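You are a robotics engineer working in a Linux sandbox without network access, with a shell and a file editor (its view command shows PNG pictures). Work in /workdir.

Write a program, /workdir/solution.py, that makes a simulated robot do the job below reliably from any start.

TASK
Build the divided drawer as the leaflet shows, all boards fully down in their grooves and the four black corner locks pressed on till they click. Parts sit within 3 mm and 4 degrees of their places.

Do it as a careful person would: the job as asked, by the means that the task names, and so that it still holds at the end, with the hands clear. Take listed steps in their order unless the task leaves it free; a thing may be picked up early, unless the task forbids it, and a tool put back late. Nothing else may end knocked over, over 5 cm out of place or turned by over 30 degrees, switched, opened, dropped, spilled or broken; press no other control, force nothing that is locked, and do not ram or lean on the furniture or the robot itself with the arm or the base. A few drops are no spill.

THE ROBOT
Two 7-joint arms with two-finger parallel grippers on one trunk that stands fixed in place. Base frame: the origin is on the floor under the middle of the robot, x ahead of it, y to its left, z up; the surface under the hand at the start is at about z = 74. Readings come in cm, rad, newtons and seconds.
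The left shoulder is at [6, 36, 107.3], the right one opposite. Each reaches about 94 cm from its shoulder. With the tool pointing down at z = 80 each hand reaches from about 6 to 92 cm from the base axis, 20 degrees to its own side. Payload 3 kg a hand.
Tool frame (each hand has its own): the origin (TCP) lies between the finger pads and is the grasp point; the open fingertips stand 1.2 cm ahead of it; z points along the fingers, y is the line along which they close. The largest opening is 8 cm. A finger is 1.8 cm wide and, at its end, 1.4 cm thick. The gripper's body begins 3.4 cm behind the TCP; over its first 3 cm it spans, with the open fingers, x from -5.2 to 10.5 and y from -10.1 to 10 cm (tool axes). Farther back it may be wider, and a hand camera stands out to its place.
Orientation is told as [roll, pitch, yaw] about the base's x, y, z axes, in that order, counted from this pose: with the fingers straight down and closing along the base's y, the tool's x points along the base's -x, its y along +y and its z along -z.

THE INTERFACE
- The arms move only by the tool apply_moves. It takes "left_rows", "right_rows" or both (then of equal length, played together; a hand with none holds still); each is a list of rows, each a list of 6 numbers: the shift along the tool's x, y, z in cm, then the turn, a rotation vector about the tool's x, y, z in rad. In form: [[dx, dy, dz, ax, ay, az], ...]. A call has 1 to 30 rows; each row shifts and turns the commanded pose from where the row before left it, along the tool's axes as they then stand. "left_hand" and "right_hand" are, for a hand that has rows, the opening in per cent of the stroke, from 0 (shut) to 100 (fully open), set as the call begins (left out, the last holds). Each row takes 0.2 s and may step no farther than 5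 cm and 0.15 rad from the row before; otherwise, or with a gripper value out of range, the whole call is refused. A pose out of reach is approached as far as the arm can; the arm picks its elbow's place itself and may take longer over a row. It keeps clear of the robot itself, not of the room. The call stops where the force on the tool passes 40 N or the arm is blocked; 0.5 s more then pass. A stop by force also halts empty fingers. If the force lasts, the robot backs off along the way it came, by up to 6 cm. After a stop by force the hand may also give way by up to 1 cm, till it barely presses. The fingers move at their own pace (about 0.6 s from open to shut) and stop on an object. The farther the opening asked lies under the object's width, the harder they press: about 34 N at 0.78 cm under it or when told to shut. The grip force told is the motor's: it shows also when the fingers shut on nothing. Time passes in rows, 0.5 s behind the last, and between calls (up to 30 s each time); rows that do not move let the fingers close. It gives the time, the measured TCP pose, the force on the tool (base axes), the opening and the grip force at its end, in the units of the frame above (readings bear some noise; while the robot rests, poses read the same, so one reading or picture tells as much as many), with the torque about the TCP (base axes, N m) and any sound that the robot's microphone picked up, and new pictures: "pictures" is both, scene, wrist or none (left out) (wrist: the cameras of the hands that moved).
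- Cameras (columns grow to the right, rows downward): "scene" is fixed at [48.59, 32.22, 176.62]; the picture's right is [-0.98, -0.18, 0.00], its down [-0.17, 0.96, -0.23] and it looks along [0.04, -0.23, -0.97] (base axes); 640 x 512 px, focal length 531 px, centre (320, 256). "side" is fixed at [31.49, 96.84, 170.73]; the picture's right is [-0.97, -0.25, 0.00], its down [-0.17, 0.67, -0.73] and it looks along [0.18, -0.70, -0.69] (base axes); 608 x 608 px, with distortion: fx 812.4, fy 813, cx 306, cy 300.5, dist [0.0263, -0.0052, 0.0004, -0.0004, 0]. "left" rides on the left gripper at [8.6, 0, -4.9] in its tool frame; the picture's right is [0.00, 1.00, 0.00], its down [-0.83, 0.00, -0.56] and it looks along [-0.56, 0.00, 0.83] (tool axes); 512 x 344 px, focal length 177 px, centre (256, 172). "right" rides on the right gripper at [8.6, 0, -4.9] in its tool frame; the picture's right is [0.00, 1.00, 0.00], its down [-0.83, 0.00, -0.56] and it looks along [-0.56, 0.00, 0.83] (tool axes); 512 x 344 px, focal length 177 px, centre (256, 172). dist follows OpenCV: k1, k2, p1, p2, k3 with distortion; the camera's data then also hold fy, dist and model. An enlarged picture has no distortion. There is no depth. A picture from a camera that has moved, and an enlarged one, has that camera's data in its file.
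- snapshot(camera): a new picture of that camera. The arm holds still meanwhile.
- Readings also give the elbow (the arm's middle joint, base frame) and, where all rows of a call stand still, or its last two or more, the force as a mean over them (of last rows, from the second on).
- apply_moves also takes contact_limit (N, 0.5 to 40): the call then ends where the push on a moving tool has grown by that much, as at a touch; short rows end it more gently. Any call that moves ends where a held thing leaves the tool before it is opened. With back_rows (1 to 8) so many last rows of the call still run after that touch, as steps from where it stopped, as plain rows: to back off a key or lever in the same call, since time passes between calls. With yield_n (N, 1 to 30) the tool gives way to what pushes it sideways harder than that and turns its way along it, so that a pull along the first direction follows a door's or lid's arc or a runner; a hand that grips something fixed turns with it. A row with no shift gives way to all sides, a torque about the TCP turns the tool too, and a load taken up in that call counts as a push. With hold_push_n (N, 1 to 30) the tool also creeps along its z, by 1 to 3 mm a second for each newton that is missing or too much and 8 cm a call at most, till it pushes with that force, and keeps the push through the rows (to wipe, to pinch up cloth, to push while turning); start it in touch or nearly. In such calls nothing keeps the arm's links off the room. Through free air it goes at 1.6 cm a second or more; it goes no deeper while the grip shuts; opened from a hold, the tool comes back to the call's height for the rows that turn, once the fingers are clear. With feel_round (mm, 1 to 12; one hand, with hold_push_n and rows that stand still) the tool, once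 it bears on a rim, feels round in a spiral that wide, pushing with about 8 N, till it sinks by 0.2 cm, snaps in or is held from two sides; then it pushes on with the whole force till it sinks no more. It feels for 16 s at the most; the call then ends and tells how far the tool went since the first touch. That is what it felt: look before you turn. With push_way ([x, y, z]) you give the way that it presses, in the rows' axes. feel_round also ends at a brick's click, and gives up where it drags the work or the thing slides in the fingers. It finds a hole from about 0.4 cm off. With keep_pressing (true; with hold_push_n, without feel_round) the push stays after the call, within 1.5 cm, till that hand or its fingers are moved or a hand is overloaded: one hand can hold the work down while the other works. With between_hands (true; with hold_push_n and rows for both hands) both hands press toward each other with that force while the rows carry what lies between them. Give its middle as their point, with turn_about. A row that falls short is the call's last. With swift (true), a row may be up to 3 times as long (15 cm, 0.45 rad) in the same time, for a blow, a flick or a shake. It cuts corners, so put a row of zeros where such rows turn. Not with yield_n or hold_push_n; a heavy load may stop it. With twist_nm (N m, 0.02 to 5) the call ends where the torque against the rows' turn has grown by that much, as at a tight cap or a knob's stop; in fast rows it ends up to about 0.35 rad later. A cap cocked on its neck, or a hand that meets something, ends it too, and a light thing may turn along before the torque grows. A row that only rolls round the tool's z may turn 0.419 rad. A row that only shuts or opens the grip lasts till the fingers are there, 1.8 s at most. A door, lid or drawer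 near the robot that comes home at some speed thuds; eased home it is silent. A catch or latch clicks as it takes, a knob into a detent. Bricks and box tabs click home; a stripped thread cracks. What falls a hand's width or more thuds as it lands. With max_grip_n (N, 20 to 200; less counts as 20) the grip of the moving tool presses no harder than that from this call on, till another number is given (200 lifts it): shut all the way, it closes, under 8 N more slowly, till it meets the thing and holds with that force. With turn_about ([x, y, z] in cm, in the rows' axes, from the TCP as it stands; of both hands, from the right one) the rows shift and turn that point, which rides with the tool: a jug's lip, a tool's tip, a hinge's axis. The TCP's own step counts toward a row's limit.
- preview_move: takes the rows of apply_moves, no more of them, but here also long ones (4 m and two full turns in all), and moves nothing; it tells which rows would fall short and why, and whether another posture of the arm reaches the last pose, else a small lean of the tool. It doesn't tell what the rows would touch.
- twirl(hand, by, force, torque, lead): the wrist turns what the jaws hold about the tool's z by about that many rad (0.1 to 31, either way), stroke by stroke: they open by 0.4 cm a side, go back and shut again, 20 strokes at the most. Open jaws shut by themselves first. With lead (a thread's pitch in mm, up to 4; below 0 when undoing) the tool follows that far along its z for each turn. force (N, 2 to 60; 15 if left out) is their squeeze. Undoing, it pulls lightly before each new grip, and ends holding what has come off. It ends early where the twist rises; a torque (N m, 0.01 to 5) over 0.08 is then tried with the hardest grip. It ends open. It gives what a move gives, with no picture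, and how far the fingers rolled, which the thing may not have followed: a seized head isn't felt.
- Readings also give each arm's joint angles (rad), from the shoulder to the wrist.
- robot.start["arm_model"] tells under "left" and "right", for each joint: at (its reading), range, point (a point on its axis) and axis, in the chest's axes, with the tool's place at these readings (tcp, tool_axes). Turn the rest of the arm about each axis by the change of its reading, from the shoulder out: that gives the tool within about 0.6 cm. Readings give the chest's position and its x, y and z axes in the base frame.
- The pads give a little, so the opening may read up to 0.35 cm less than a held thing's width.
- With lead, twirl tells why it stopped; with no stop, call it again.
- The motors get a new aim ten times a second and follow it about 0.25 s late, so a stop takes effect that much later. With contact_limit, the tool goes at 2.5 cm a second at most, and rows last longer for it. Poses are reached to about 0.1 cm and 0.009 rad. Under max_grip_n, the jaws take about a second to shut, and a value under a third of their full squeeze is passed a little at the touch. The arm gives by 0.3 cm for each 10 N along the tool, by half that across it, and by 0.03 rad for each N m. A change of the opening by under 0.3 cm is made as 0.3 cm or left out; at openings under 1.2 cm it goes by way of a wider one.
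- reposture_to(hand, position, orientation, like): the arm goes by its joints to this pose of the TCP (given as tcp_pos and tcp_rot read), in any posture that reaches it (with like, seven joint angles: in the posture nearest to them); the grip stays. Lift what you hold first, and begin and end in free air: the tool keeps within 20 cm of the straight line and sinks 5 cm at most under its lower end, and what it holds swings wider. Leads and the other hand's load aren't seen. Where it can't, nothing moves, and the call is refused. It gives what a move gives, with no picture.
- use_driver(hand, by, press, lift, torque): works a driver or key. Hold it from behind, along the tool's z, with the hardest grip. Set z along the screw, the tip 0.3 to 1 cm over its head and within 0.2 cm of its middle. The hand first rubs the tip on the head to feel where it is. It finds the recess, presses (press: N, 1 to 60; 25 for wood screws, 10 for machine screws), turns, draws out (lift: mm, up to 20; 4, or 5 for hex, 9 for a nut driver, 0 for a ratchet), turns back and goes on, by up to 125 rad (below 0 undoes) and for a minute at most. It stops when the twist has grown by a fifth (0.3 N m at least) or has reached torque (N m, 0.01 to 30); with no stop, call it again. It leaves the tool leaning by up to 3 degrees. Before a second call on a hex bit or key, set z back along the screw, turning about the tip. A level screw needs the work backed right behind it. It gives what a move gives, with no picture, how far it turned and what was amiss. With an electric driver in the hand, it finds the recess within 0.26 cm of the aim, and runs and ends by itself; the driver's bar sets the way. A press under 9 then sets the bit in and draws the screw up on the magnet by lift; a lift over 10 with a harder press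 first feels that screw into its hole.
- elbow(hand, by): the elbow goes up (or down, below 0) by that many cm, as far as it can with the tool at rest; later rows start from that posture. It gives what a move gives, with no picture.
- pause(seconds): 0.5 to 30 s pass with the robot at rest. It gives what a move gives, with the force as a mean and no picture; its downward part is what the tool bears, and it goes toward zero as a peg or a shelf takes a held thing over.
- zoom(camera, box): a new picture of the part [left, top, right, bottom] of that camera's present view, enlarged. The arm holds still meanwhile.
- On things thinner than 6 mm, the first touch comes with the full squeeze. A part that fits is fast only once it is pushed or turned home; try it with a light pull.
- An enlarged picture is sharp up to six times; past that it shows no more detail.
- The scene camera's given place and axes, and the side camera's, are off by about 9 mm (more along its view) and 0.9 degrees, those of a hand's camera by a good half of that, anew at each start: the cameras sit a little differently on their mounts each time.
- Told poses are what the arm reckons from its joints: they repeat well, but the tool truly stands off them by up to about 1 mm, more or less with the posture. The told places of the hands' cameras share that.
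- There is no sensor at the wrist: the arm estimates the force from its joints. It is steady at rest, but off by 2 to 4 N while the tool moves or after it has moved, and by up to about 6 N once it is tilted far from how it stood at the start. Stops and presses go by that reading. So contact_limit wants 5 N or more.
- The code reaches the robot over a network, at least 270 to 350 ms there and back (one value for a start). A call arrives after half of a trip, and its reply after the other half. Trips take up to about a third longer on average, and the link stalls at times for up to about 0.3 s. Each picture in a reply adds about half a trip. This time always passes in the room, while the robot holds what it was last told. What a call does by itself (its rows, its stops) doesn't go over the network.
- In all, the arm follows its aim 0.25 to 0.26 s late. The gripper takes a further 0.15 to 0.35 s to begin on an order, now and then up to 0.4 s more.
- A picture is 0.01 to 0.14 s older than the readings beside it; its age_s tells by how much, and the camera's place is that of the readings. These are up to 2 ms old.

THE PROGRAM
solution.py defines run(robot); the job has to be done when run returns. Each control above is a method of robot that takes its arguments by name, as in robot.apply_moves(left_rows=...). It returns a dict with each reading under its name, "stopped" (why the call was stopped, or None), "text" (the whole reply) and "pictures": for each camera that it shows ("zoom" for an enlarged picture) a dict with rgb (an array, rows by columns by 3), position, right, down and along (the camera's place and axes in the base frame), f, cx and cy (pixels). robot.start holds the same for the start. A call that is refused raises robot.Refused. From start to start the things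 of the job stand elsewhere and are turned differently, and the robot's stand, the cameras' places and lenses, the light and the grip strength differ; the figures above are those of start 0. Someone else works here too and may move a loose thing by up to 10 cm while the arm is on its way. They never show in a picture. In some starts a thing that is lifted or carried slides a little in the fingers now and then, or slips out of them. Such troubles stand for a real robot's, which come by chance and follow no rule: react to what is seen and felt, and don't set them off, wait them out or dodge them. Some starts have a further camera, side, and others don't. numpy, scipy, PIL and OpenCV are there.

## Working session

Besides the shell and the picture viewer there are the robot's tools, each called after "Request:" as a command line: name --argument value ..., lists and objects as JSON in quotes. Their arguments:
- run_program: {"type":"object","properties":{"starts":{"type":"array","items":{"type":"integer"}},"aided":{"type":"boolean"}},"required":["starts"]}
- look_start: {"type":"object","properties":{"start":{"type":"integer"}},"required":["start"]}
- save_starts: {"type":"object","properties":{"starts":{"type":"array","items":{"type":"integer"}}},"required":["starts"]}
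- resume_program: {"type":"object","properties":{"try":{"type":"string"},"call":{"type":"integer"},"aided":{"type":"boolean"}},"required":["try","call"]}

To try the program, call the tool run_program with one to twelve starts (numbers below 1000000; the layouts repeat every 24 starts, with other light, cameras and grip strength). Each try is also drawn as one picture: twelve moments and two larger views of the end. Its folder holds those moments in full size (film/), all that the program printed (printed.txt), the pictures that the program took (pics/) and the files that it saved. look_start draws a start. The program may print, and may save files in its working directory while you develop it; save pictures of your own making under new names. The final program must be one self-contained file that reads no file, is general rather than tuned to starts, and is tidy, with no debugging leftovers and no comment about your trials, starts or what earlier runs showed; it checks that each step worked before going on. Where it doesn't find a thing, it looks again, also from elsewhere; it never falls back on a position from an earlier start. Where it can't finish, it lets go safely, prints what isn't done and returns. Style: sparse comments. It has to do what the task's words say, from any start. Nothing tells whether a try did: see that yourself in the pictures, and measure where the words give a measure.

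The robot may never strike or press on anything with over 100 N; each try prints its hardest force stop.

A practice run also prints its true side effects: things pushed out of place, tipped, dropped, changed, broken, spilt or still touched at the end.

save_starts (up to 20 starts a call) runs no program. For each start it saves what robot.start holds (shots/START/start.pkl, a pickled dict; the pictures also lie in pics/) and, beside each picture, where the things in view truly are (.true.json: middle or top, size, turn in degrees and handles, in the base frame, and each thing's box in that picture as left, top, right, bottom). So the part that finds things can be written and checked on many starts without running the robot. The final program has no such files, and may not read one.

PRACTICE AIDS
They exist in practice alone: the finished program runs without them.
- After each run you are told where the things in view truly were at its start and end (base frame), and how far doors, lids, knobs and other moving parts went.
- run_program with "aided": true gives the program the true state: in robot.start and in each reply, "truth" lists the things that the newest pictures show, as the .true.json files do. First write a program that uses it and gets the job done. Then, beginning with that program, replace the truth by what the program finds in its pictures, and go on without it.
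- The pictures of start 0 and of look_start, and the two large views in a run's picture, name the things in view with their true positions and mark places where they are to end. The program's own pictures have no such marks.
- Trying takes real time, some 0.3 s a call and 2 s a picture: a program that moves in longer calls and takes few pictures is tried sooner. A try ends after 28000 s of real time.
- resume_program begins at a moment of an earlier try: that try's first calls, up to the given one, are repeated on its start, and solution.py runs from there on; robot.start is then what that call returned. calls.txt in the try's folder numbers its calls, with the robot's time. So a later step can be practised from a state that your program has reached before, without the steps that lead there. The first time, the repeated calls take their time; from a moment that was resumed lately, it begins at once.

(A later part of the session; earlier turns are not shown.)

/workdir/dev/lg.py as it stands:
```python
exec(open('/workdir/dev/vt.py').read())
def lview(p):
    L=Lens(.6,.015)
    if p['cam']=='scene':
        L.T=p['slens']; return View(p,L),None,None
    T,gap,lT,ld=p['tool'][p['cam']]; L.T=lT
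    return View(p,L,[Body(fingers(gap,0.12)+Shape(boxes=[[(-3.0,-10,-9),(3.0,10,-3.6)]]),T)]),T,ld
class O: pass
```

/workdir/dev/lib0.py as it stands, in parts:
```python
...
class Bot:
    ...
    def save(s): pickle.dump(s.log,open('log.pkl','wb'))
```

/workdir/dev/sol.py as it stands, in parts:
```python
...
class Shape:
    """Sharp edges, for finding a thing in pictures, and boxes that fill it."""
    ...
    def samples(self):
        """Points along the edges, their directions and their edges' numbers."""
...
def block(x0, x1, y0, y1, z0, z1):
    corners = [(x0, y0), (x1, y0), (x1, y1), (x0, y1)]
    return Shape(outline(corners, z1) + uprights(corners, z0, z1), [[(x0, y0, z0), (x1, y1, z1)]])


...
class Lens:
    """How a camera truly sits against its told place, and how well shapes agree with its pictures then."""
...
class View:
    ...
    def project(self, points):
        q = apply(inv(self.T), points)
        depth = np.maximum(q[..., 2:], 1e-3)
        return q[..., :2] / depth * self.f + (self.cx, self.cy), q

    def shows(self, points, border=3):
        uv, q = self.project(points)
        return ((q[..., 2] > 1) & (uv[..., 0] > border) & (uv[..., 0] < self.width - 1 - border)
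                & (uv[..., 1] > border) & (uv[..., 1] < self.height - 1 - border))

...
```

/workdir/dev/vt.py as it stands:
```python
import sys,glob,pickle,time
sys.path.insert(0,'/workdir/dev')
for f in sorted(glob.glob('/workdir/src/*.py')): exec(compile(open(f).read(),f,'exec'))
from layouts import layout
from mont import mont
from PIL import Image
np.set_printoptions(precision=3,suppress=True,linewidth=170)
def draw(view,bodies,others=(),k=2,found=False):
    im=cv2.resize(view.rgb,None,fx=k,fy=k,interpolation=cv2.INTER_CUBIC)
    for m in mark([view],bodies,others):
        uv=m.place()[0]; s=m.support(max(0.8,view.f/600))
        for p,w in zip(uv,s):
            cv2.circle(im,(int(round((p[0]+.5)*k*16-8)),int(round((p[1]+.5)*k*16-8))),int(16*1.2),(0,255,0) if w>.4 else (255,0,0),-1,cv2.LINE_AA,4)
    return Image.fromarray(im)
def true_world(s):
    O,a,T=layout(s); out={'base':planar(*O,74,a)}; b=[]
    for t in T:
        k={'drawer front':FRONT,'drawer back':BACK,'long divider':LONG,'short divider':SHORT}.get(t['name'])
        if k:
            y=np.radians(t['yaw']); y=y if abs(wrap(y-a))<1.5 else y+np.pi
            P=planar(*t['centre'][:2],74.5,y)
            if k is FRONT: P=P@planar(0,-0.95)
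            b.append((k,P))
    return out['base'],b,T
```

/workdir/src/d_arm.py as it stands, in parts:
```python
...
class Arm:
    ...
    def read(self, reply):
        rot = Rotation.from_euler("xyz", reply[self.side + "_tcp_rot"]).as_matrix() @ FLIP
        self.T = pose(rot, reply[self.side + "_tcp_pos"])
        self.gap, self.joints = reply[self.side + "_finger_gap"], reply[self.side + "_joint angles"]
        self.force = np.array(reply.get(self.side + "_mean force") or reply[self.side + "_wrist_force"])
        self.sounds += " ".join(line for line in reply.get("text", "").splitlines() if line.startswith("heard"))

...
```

View /workdir/pics/a.png

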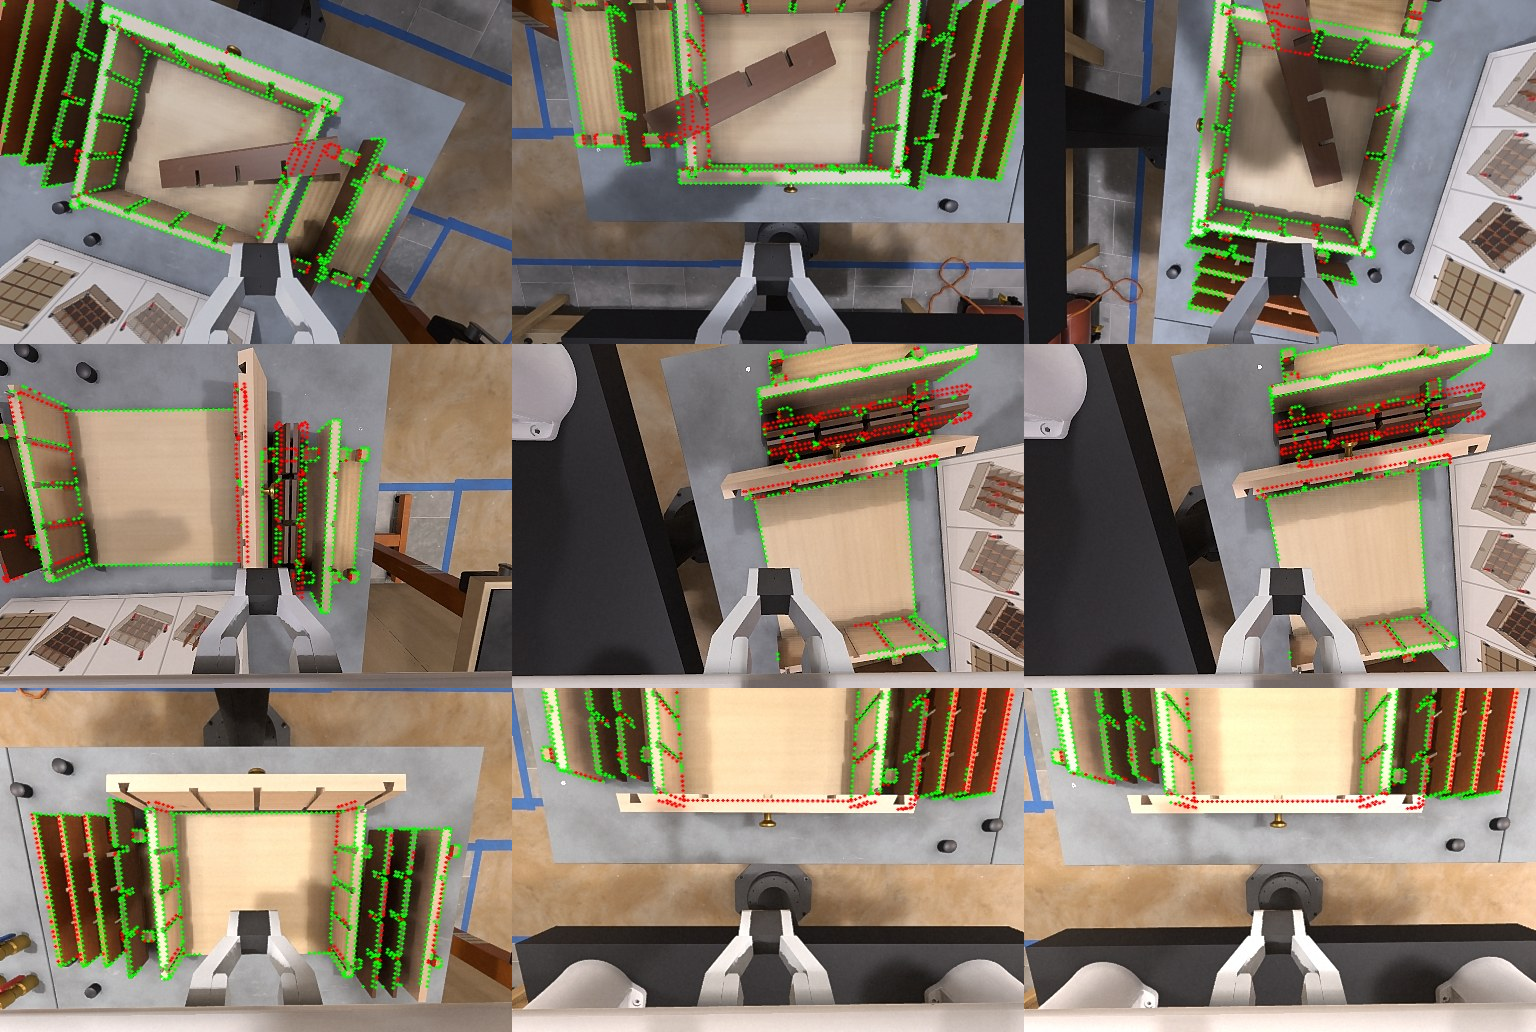

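```bash
cd /workdir; grep "STOP" runs/021_start4/trace.txt | cut -c1-200; grep "PLAN lock" runs/021_start4/trace.txt | cut -c1-200; grep -v "apply_moves$\|snapshot$\|zoom$" runs/021_start4/calls.txt | head; grep -h "joints" runs/021_start*/trace.txt | cut -c1-150 | head -20; grep -c joints runs/021_start*/trace.txt
```

```text
[37 38] guarded -5.73 went [ 0.11 -0.07 -5.1 ] z 79.54 F [ 1.9  0.3 -0.2] gap 1.79 STOP
[58 41] guarded -4.79 went [ 0.11  0.   -4.34] z 79.62 F [-0.2 -0.2  1.2] gap 1.2 STOP
[77 43] guarded -4.88 went [-0.07 -0.13 -4.33] z 78.76 F [2.1 1.1 1.5] gap 0.59 STOP
[95 46] guarded -4.75 went [ 0.04  0.12 -4.18] z 78.79 F [ 0.1 -1.1  1.9] gap 0.59 STOP
[113 48] guarded -4.81 went [ 0.    0.01 -4.2 ] z 78.8 F [-0.2 -0.4  2.8] gap 0.59 STOP
[131 50] guarded -4.74 went [ 0.08  0.   -4.2 ] z 78.76 F [1.3 0.3 1.1] gap 0.59 STOP
[149 52] guarded -4.88 went [-0.04  0.08 -4.26] z 78.89 F [-0.2 -0.9  1.9] gap 0.59 STOP
[167 55] guarded -4.85 went [-0.02  0.09 -4.21] z 78.83 F [ 0.4 -1.   0.9] gap 0.59 STOP
[189 64] guarded -1.6 went [-0.01  0.04 -1.36] z 81.83 F [ 1.3  0.7 -0.2] gap 2.07 STOP
[206 74] guarded -1.6 went [ 0.    0.   -0.87] z 82.49 F [1.6 0.  2.1] gap 2.07 STOP
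[213 74] guarded -0.25 went [ 0.02  0.13 -0.82] z 81.58 F [-4.28  2.83 30.98] gap 2.02 STOP
[229 83] guarded -1.6 went [ 0.03  0.   -1.27] z 81.82 F [0.1 1.  2.8] gap 2.1 STOP
[177 63] PLAN lock right (31.37,-73.48,74.00,0.00) grasp (31.53,-73.49,75.53,174.00) tilt 0.2 stud (-10.8, -13.8) (36.85,-55.32,81.73,96.00) slack 20.7 10.6 cost 1.0
[192 73] PLAN lock right (64.13,-65.76,74.00,0.00) grasp (64.28,-65.76,75.53,180.00) tilt 0.2 stud (11.8, -14.05) (59.55,-55.43,81.77,-168.00) slack 10.6 19.9 cost 0.3
[216 82] PLAN lock right (65.20,-49.18,74.00,0.00) grasp (65.35,-49.15,75.53,-168.00) tilt 0.2 stud (-10.8, 13.8) (36.91,-27.35,81.71,-90.00) slack 15.1 5.1 cost 0.5
[235 87] PLAN lock left (30.62,-43.91,74.00,0.00) grasp (29.78,-43.53,75.65,-24.00) tilt 0.8 stud (11.8, 14.05) (58.94,-26.91,81.89,-54.00) slack 3.0 4.8 cost 11.3
[153 64] joints right [1.026, 0.387, -0.85, 2.302, 0.436, 0.962, -0.12] [ 50.6  -27.47  85.57]
[159 64] joints right [1.089, 0.613, -0.66, 1.904, 0.564, 1.133, 0.112] [54.42 -7.68 85.42]
[171 66] joints right [0.96, 0.375, -0.852, 2.32, 0.4, 0.953, -0.162] [ 50.45 -31.09  85.48]
[189 69] joints right [0.906, 0.368, -0.867, 2.332, 0.37, 0.948, -0.211] [ 50.32 -34.56  85.53]
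[244 98] joints right [2.538, -1.031, -2.279, 1.506, -0.963, 1.204, -0.41] [ 73.33 -35.57  81.35]
[93 44] joints left [0.618, 0.042, -0.613, 2.738, -1.0, 0.253, -1.372] [46.52 33.46 85.59]
[152 51] joints right [0.274, 0.778, 0.693, 1.424, -0.518, 1.127, -2.098] [57.04 14.55 94.57]
[269 80] joints right [0.536, 1.29, 0.703, 0.997, -1.114, 0.595, -2.553] [57.54 32.93 83.5 ]
[58 50] joints right [0.717, 0.309, -0.705, 1.583, 0.585, 1.573, 0.986] [ 64.42 -20.97 113.23]
[60 53] joints right [0.681, -0.276, -0.782, 2.047, -0.11, 1.347, 0.997] [ 54.29 -43.58 115.71]
[234 116] joints left [0.838, 0.616, -0.661, 1.99, 0.644, 0.911, 0.298] [61.4  22.65 83.24]
[138 52] joints right [0.838, 0.942, -0.712, 1.442, 1.054, 1.059, 1.328] [74.12 -9.04 85.62]
[147 55] joints right [0.834, 0.918, -0.712, 1.449, 1.054, 1.07, 1.332] [74.14 -9.06 86.78]
[161 56] joints right [0.574, 0.948, -0.691, 1.347, 0.593, 1.396, -0.101] [ 72.07 -28.55  85.48]
[167 57] joints right [0.857, 0.841, -0.668, 1.525, 0.595, 1.319, 0.007] [ 65.3  -12.88  85.56]
[179 59] joints right [0.541, 0.923, -0.689, 1.395, 0.572, 1.37, -0.152] [ 71.65 -32.04  85.53]
[258 79] joints right [0.431, 0.937, -0.604, 1.497, 0.363, 0.909, -1.463] [ 75.74 -41.85  81.59]
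[278 81] joints right [0.84, 0.606, -0.812, 2.185, 0.567, 0.813, -0.579] [ 56.88 -36.08  81.46]
[306 83] joints right [1.393, 0.949, -0.742, 1.646, -0.026, 0.674, -1.583] [60.92  8.05 83.47]
[210 72] joints right [0.826, 0.824, -0.689, 1.733, 0.335, 1.054, -0.817] [ 65.57 -25.51  81.66]
runs/021_start1/trace.txt:0
runs/021_start10/trace.txt:5
runs/021_start11/trace.txt:3
runs/021_start13/trace.txt:0
runs/021_start14/trace.txt:2
runs/021_start15/trace.txt:0
runs/021_start17/trace.txt:1
runs/021_start22/trace.txt:8
runs/021_start4/trace.txt:0
runs/021_start6/trace.txt:0
runs/021_start8/trace.txt:3
runs/021_start9/trace.txt:0
```

View /workdir/runs/021_start4/film.png

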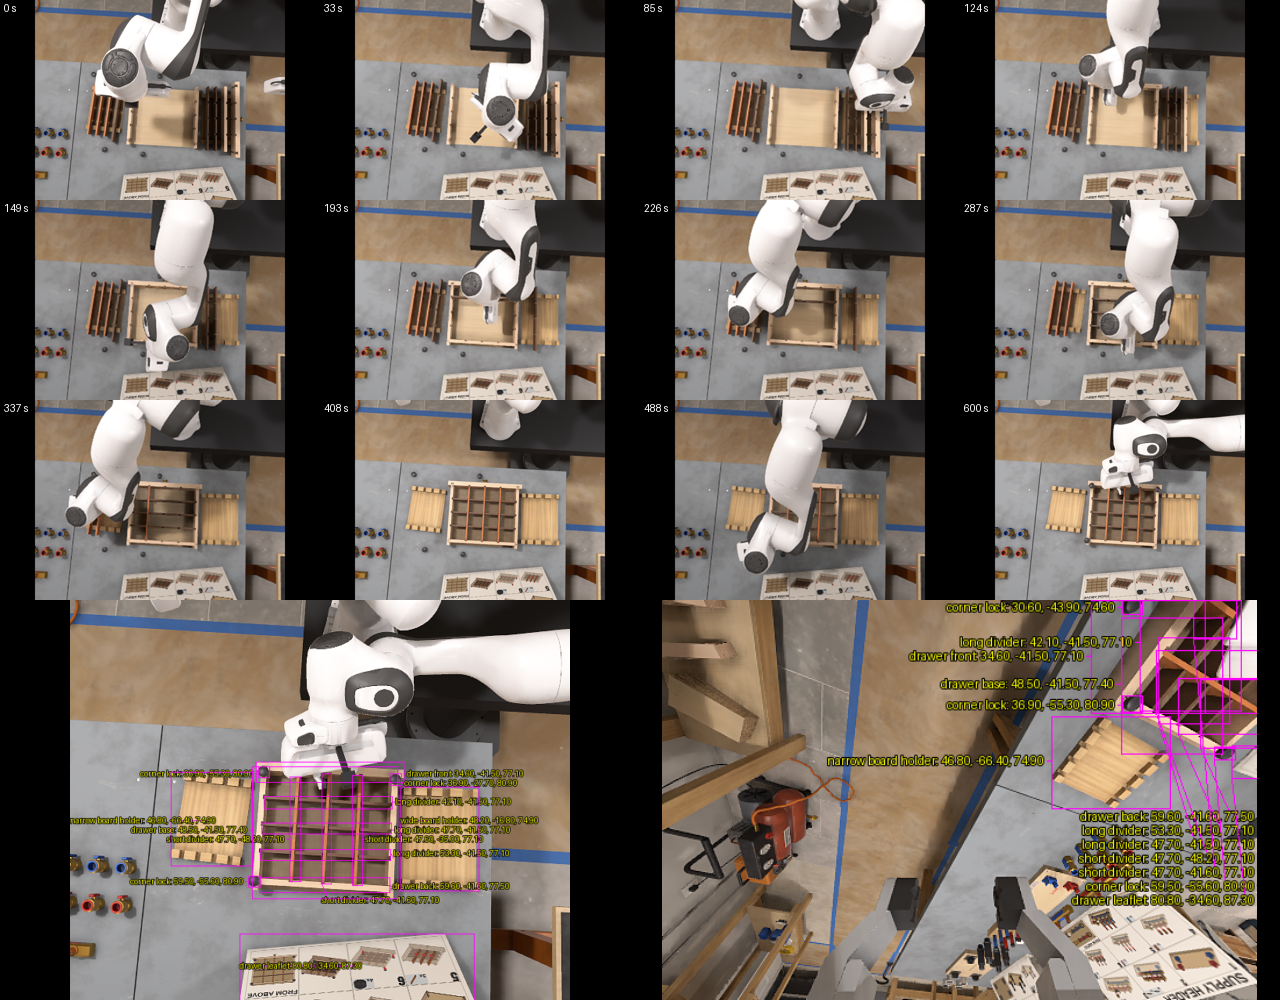

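```bash
cd /workdir; cat > dev/t25.py <<'EOF'
exec(open('/workdir/dev/lg.py').read())
S=Shape(edges=np.r_[block(-20,21,-48,48,64,74).edges]+0)
S2=block(-8,15,25,47,74,116)+block(-8,15,-47,-25,74,116)
ims=[]
L=pickle.load(open('runs/021_start13/log.pkl','rb'))
vs=[lview(p)[0] for p in L if p['call'] in (46,48)]
for s in (4,0):
    st=pickle.load(open(f'shots/{s}/start.pkl','rb'))
    vs+=[View(st['pictures'][c],Lens(1,1)) for c in ('scene','side') if c in st['pictures']]
for v in vs[:6]:
    im=np.ascontiguousarray(v.rgb.copy())
    for sh,c in ((S,(255,255,0)),(S2,(0,255,255))):
        p=sh.samples()[0]; p=p[v.shows(p)][::6]
        for u in v.project(p)[0]: cv2.circle(im,(int(u[0]),int(u[1])),1,c,-1)
    ims.append(Image.fromarray(im).resize((int(im.shape[1]*400/im.shape[0]),400)))
print([p['call'] for p in L],len(ims))
W=Image.new('RGB',(1600,800)); x=y=0
for i in ims:
    if x+i.width>1600: x=0;y+=400
    W.paste(i,(x,y)); x+=i.width
W.save('pics/a.png')
EOF
python3 dev/t25.py
```

```text
[5, 8, 10, 13, 15, 18, 26, 28, 30, 33, 37, 45, 47, 49, 52, 56, 63, 70, 77, 84, 91] 4
```

View /workdir/pics/a.png

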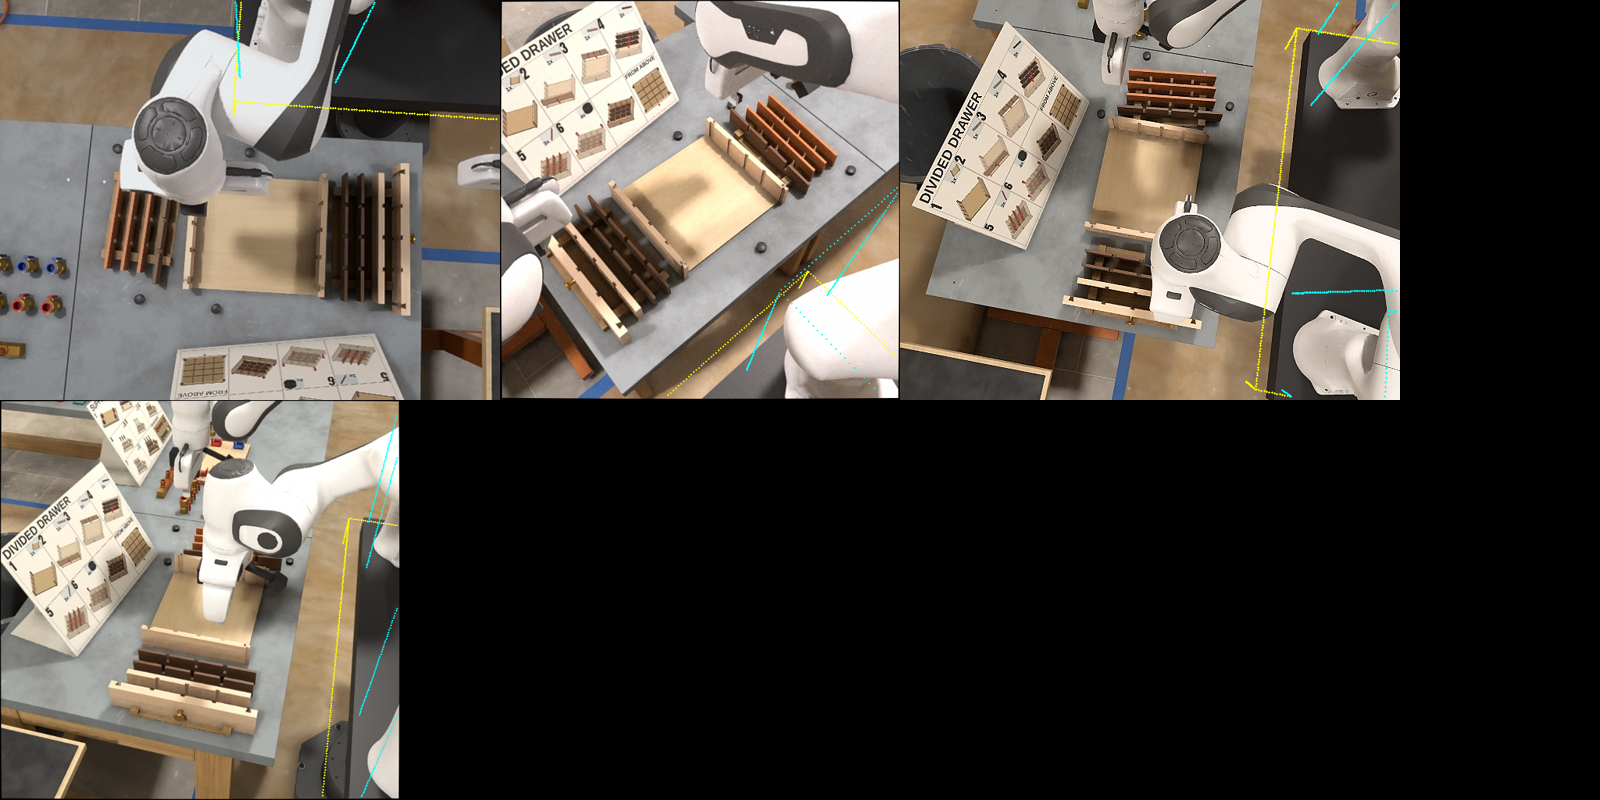

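```bash
cd /workdir; ls; wc -l src/* dev/*.py | tail -60; cat dev/build.sh
```

```text
__pycache__
dev
dump.py
pics
runs
shots
solution.py
src
start0
    85 src/a_geom.py
   168 src/b_shapes.py
   340 src/c_vision.py
   160 src/d_arm.py
   269 src/e_bench.py
   284 src/f_boards.py
   292 src/g_locks.py
    31 src/h_run.py
    18 dev/e1.py
    34 dev/e2.py
    42 dev/e3.py
    40 dev/e4.py
    35 dev/e5.py
    22 dev/e6.py
     4 dev/ed.py
   111 dev/hook.py
    14 dev/hook_palm.py
    12 dev/layouts.py
     8 dev/lg.py
    39 dev/lib0.py
    12 dev/mont.py
    51 dev/plan.py
    43 dev/reach.py
    10 dev/show.py
  1629 dev/sol.py
    20 dev/t1.py
     9 dev/t10.py
    28 dev/t11.py
    24 dev/t12.py
    13 dev/t13.py
    15 dev/t14.py
    20 dev/t15.py
     8 dev/t16.py
    19 dev/t17.py
    11 dev/t18.py
    13 dev/t19.py
    20 dev/t2.py
     8 dev/t20.py
    28 dev/t21.py
    13 dev/t22.py
    15 dev/t23.py
    16 dev/t24.py
    21 dev/t25.py
    41 dev/t3.py
    20 dev/t4.py
    18 dev/t5.py
    18 dev/t6.py
    20 dev/t7.py
    25 dev/t8.py
    18 dev/t9.py
    11 dev/tr.py
    24 dev/vt.py
  4249 total
#!/bin/bash
cd /workdir; cat src/*.py > dev/sol.py; cat src/*.py ${1:+dev/$1} > solution.py; python3 -m py_compile solution.py && wc -l solution.py
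```

```bash
cd /workdir; cat src/a_geom.py src/b_shapes.py
```

```text
"""Builds the divided drawer: front, back, long dividers, short dividers, corner locks.

Lengths are in cm. Poses are 4x4 matrices in the robot's base frame. The drawer's own frame lies on
the table under the middle of its inside, with x from the front to the back.
"""
import copy
import itertools
from collections import Counter

import cv2
import numpy as np
from scipy import ndimage
from scipy.spatial.transform import Rotation

UP = np.array([0.0, 0.0, 1.0])
FLIP = np.diag([-1.0, 1.0, -1.0])


class Trouble(Exception):
    """A step could not be done."""


# ---------------------------------------------------------------- poses

def pose(rot=None, pos=(0, 0, 0)):
    T = np.eye(4)
    if rot is not None:
        T[:3, :3] = rot
    T[:3, 3] = pos
    return T


def turn(vector):
    return cv2.Rodrigues(np.array(vector, float))[0]


def planar(x, y, z=0.0, yaw=0.0):
    return pose(turn([0, 0, yaw]), (x, y, z))


def twist(v):
    return pose(turn(v[3:]), v[:3])


def untwist(T):
    return np.r_[T[:3, 3], Rotation.from_matrix(T[:3, :3]).as_rotvec()]


def inv(T):
    return pose(T[:3, :3].T, -T[:3, :3].T @ T[:3, 3])


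def apply(T, points):
    return np.asarray(points, float) @ T[:3, :3].T + T[:3, 3]


def shifted(T, by):
    return pose(T[:3, :3], T[:3, 3] + by)


def raised(T, height):
    return shifted(T, UP * height)


def apart(a, b, points):
    return np.linalg.norm(apply(a, points) - apply(b, points), axis=-1).max()


def heading(T):
    return np.arctan2(T[1, 0], T[0, 0])


def levelled(T, z):
    return planar(T[0, 3], T[1, 3], z, heading(T))


def wrap(angle):
    return (angle + np.pi) % (2 * np.pi) - np.pi


def tool_pose(pos, yaw=0.0, tilt=0.0):
    """Fingers down, turned by yaw; a positive tilt raises the camera."""
    return pose(turn([0, 0, yaw]) @ turn([0, tilt, 0]) @ FLIP, pos)


# ---------------------------------------------------------------- shapes of the parts

class Shape:
    """Sharp edges, for finding a thing in pictures, and boxes that fill it."""

    def __init__(self, edges=(), boxes=()):
        self.edges = np.array(edges, float).reshape(-1, 2, 3)
        self.boxes = np.sort(np.array(boxes, float).reshape(-1, 2, 3), axis=1)
        self._samples = self._skin = None

    def __add__(self, other):
        return Shape(np.r_[self.edges, other.edges], np.r_[self.boxes, other.boxes])

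    def at(self, T):
        return Shape(apply(T, self.edges), apply(T, self.boxes))

    def samples(self):
        """Points along the edges, their directions and their edges' numbers."""
        if self._samples is None:
            span = self.edges[:, 1] - self.edges[:, 0]
            length = np.linalg.norm(span, axis=1)
            count = np.maximum(1, (length / 0.1).astype(int))
            ids = np.repeat(np.arange(len(count)), count)
            along = np.concatenate([(np.arange(n) + 0.5) / n for n in count])
            inner = (np.minimum(along, 1 - along) * length[ids] > 0.1) | (abs(along - 0.5) < 0.26)
            ids, along = ids[inner], along[inner]
            self._samples = self.edges[ids, 0] + span[ids] * along[:, None], span[ids] / length[ids, None], ids
        return self._samples

    def skin(self):
        """Points all over the boxes' faces."""
        if self._skin is None:
            faces = []
            for low, high in self.boxes:
                pitch = 0.8 if (high - low).min() < 5 else 1.3
                grid = np.array(list(itertools.product(*(np.linspace(a, b, int((b - a) / pitch) + 2) for a, b in zip(low, high)))))
                faces.append(grid[((grid == low) | (grid == high)).any(1)])
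            self._skin = np.concatenate(faces)
        return self._skin


def outline(corners, z):
    return [[(*a, z), (*b, z)] for a, b in zip(corners, corners[1:] + corners[:1])]


def uprights(corners, z0, z1):
    return [[(*c, z0), (*c, z1)] for c in corners]


def block(x0, x1, y0, y1, z0, z1):
    corners = [(x0, y0), (x1, y0), (x1, y1), (x0, y1)]
    return Shape(outline(corners, z1) + uprights(corners, z0, z1), [[(x0, y0, z0), (x1, y1, z1)]])


def grooved(x0, x1, plain, face, z0, z1, grooves):
    """An upright board along x, with grooves (middle, width, mouth, foot, depth) in its face at y = face."""
    inward = np.sign(plain - face)
    top, lips, boxes, start = [(x0, plain), (x0, face)], [], [], x0
    for middle, width, mouth, foot, depth in sorted(grooves):
        y = face + inward * depth
        top += [(middle - mouth / 2, face), (middle - foot / 2, y), (middle + foot / 2, y), (middle + mouth / 2, face)]
        lips += [(middle - width / 2, face), (middle + width / 2, face)]
        boxes += [[(start, plain, z0), (middle - width / 2, face, z1)],
                  [(middle - width, plain, z0), (middle + width, y, z1)]]
        start = middle + width / 2
    top += [(x1, face), (x1, plain)]
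    boxes.append([(start, plain, z0), (x1, face, z1)])
    ends = [(x0, plain), (x0, face), (x1, face), (x1, plain)]
    return Shape(outline(top, z1) + uprights(lips, z0 + 0.3, z1 - 0.4) + uprights(ends, z0 + 0.3, z1), boxes)


TABLE = 74.0
FLOOR, RIM, STUD_TOP = 0.8, 6.2, 6.9
CROSSINGS, LANES = (-5.6, 0.0, 5.6), (-6.6, 0.0, 6.6)
STUDS = ((11.8, 14.05), (11.8, -14.05), (-10.8, 13.8), (-10.8, -13.8))
LOCK_RADIUS, LOCK_HEIGHT = 1.1, 1.25


def narrow_grooves(places):
    return [(x, 0.7, 0.94, 0.94, 0.4) for x in places]


def base_shape():
    shape = Shape([[(x, -13.2, FLOOR), (x, 13.2, FLOOR)] for x in (-11.2, 13.6)],
                  [[(-11.2, -13.2, 0), (13.6, 13.2, FLOOR)]])
    for s in (-1, 1):
        shape += grooved(-11.2, 13.6, s * 14.4, s * 13.2, 0, RIM, narrow_grooves(CROSSINGS) + [(11.8, 1.3, 1.54, 1.54, 0.4)])
        stops = (-11.2, -5.95, -5.25, -0.35, 0.35, 5.25, 5.95, 11.15, 12.45, 13.6)
        shape += Shape([[(a, s * 13.2, FLOOR), (b, s * 13.2, FLOOR)] for a, b in zip(stops[::2], stops[1::2])])
        y = s * 13.8
        tail = [(-11.2, y - 0.25), (-12.1, y - 0.55), (-12.1, y + 0.55), (-11.2, y + 0.25)]
        shape += Shape(uprights(tail[1:3], 0.3, RIM - 0.4), [[(-12.1, y - 0.3, 0), (-11.2, y + 0.3, RIM - 0.3)]])
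    return shape + Shape(boxes=[[(x - 0.2, y - 0.2, RIM), (x + 0.2, y + 0.2, STUD_TOP)] for x, y in STUDS])


def long_divider_shape():
    shape = Shape(boxes=[[(-13.5, -0.3, 0), (13.5, 0.3, 2.3)]])
    stops = [-13.5] + [x + d for x in LANES for d in (-0.35, 0.35)] + [13.5]
    for a, b in zip(stops[::2], stops[1::2]):
        left, right = a + 0.12 * (a > -13), b - 0.12 * (b < 13)
        shape += Shape(outline([(left, -0.3), (right, -0.3), (right, 0.3), (left, 0.3)], 4.6)
                       + uprights([(a, -0.3), (b, -0.3), (b, 0.3), (a, 0.3)], 2.3, 4.3),
                       [[(a, -0.3, 0), (b, 0.3, 4.6)]])
    return shape


class Kind:
    """A sort of part. Its frame lies at the middle of its foot, with x along it."""

    def __init__(self, name, size, shape, holds=(), reversible=False):
        self.name, self.shape, self.holds, self.reversible = name, shape, holds, reversible
        self.length, self.thickness, self.height = size


BASE = base_shape()
FRONT = Kind("front", (31.2, 1.8, 6.2), grooved(
    -15.6, 15.6, 0.9, -0.9, 0, 6.2, narrow_grooves(LANES) + [(x, 0.6, 0.6, 1.25, 0.95) for x in (-13.8, 13.8)])
    + Shape(boxes=[[(-0.9, 0.9, 2.2), (0.9, 2.8, 4.0)]]), (4.9, -3.3, -4.9))
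BACK = Kind("back", (27.0, 1.2, 5.4), grooved(-13.5, 13.5, -0.6, 0.6, 0, 5.4, narrow_grooves(LANES)),
            (4.9, -3.3, -4.9))
LONG = Kind("long divider", (27.0, 0.6, 4.6), long_divider_shape(), (4.7, -2.8, -4.7), True)
SHORT = Kind("short divider", (23.0, 0.6, 4.6), block(-11.5, 11.5, -0.3, 0.3, 0, 4.6), (3.3, 2.0, -2.8), True)

SEATS = ([(FRONT, planar(-12.1, 0, 0, np.pi / 2)), (BACK, planar(11.8, 0, FLOOR, np.pi / 2))]
         + [(LONG, planar(x, 0, FLOOR, np.pi / 2)) for x in CROSSINGS] + [(SHORT, planar(0, y, FLOOR)) for y in LANES])

SHELF = 0.5
HOLDERS = ((((FRONT, 5.85), (BACK, 1.15), (LONG, -2.55), (LONG, -5.95)), 10.9, 8.1),
           (((LONG, 5.25), (SHORT, 1.75), (SHORT, -1.75), (SHORT, -5.25)), 9.4, 7.45))


def holder_shape(slots, half_x, half_y):
    shape = block(-half_x, half_x, -half_y, half_y, 0, SHELF)
    stops = [-half_y] + sorted(y + s * (kind.thickness / 2 + 0.05) for kind, y in slots for s in (-1, 1)) + [half_y]
    for s in (-1, 1):
        for a, b in zip(stops[::2], stops[1::2]):
            comb = block(s * (half_x - 1.8), s * half_x, a, b, SHELF, 1.9)
            shape += Shape(comb.edges[:4], comb.boxes)
    return shape


def lock_shape():
    ring = [(LOCK_RADIUS * np.cos(a), LOCK_RADIUS * np.sin(a)) for a in np.arange(16) * np.pi / 8]
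    return Shape(outline(ring, LOCK_HEIGHT) + outline(ring, 0.16),
                 [[(-x * 0.97, -y * 0.97, 0), (x * 0.97, y * 0.97, LOCK_HEIGHT)] for x, y in ring[1:4]])


def leaflet_shape():
    corners = [(-9.6, -21, 0.7), (-9.6, 21, 0.7), (5.25, 21, 26.4), (5.25, -21, 26.4)]
    return Shape(list(zip(corners, corners[1:] + corners[:1])),
                 [[(-9.6 + 0.578 * z, -21, z), (9.6, 21, z + 1.2)] for z in np.arange(0, 26, 1.2)])


PALM = Shape(boxes=[[(-2.1, -10.2, -6.5), (2.1, 10.2, -3.4)], [(-2.8, -10.2, -14.5), (2.8, 10.2, -6.5)],
                    [(-5.2, -1.6, -8.6), (-2.1, 1.6, -4.2)], [(7.4, -1.5, -8.2), (10.6, 1.5, -4.6)],
                    [(2.8, -1.0, -10.3), (7.6, 1.0, -6.8)], [(-4.6, -4.6, -22.0), (4.6, 4.6, -9.5)]])
WRIST = np.array([(5.6 * np.cos(a), y, 5.6 * np.sin(a)) for a in np.arange(24) * np.pi / 12 for y in np.arange(-6, 13.5, 1.2)])
LOCK = Kind("corner lock", (2 * LOCK_RADIUS, 2 * LOCK_RADIUS, LOCK_HEIGHT), lock_shape())
LEAFLET = leaflet_shape()


def fingers(gap, margin=0.0):
    parts = ((0.9, 0, 1.4, -0.9, 1.2), (1.0, 0, 2.1, -2.0, -0.9), (1.1, 0.2, 2.8, -3.4, -2.0))
    boxes = Shape(boxes=[[(-x, s * (gap / 2 + inner), z0), (x, s * (gap / 2 + outer), z1)]
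                         for x, inner, outer, z0, z1 in parts for s in (-1, 1)]).boxes
    return Shape(boxes=boxes + [[-margin], [margin]])
```

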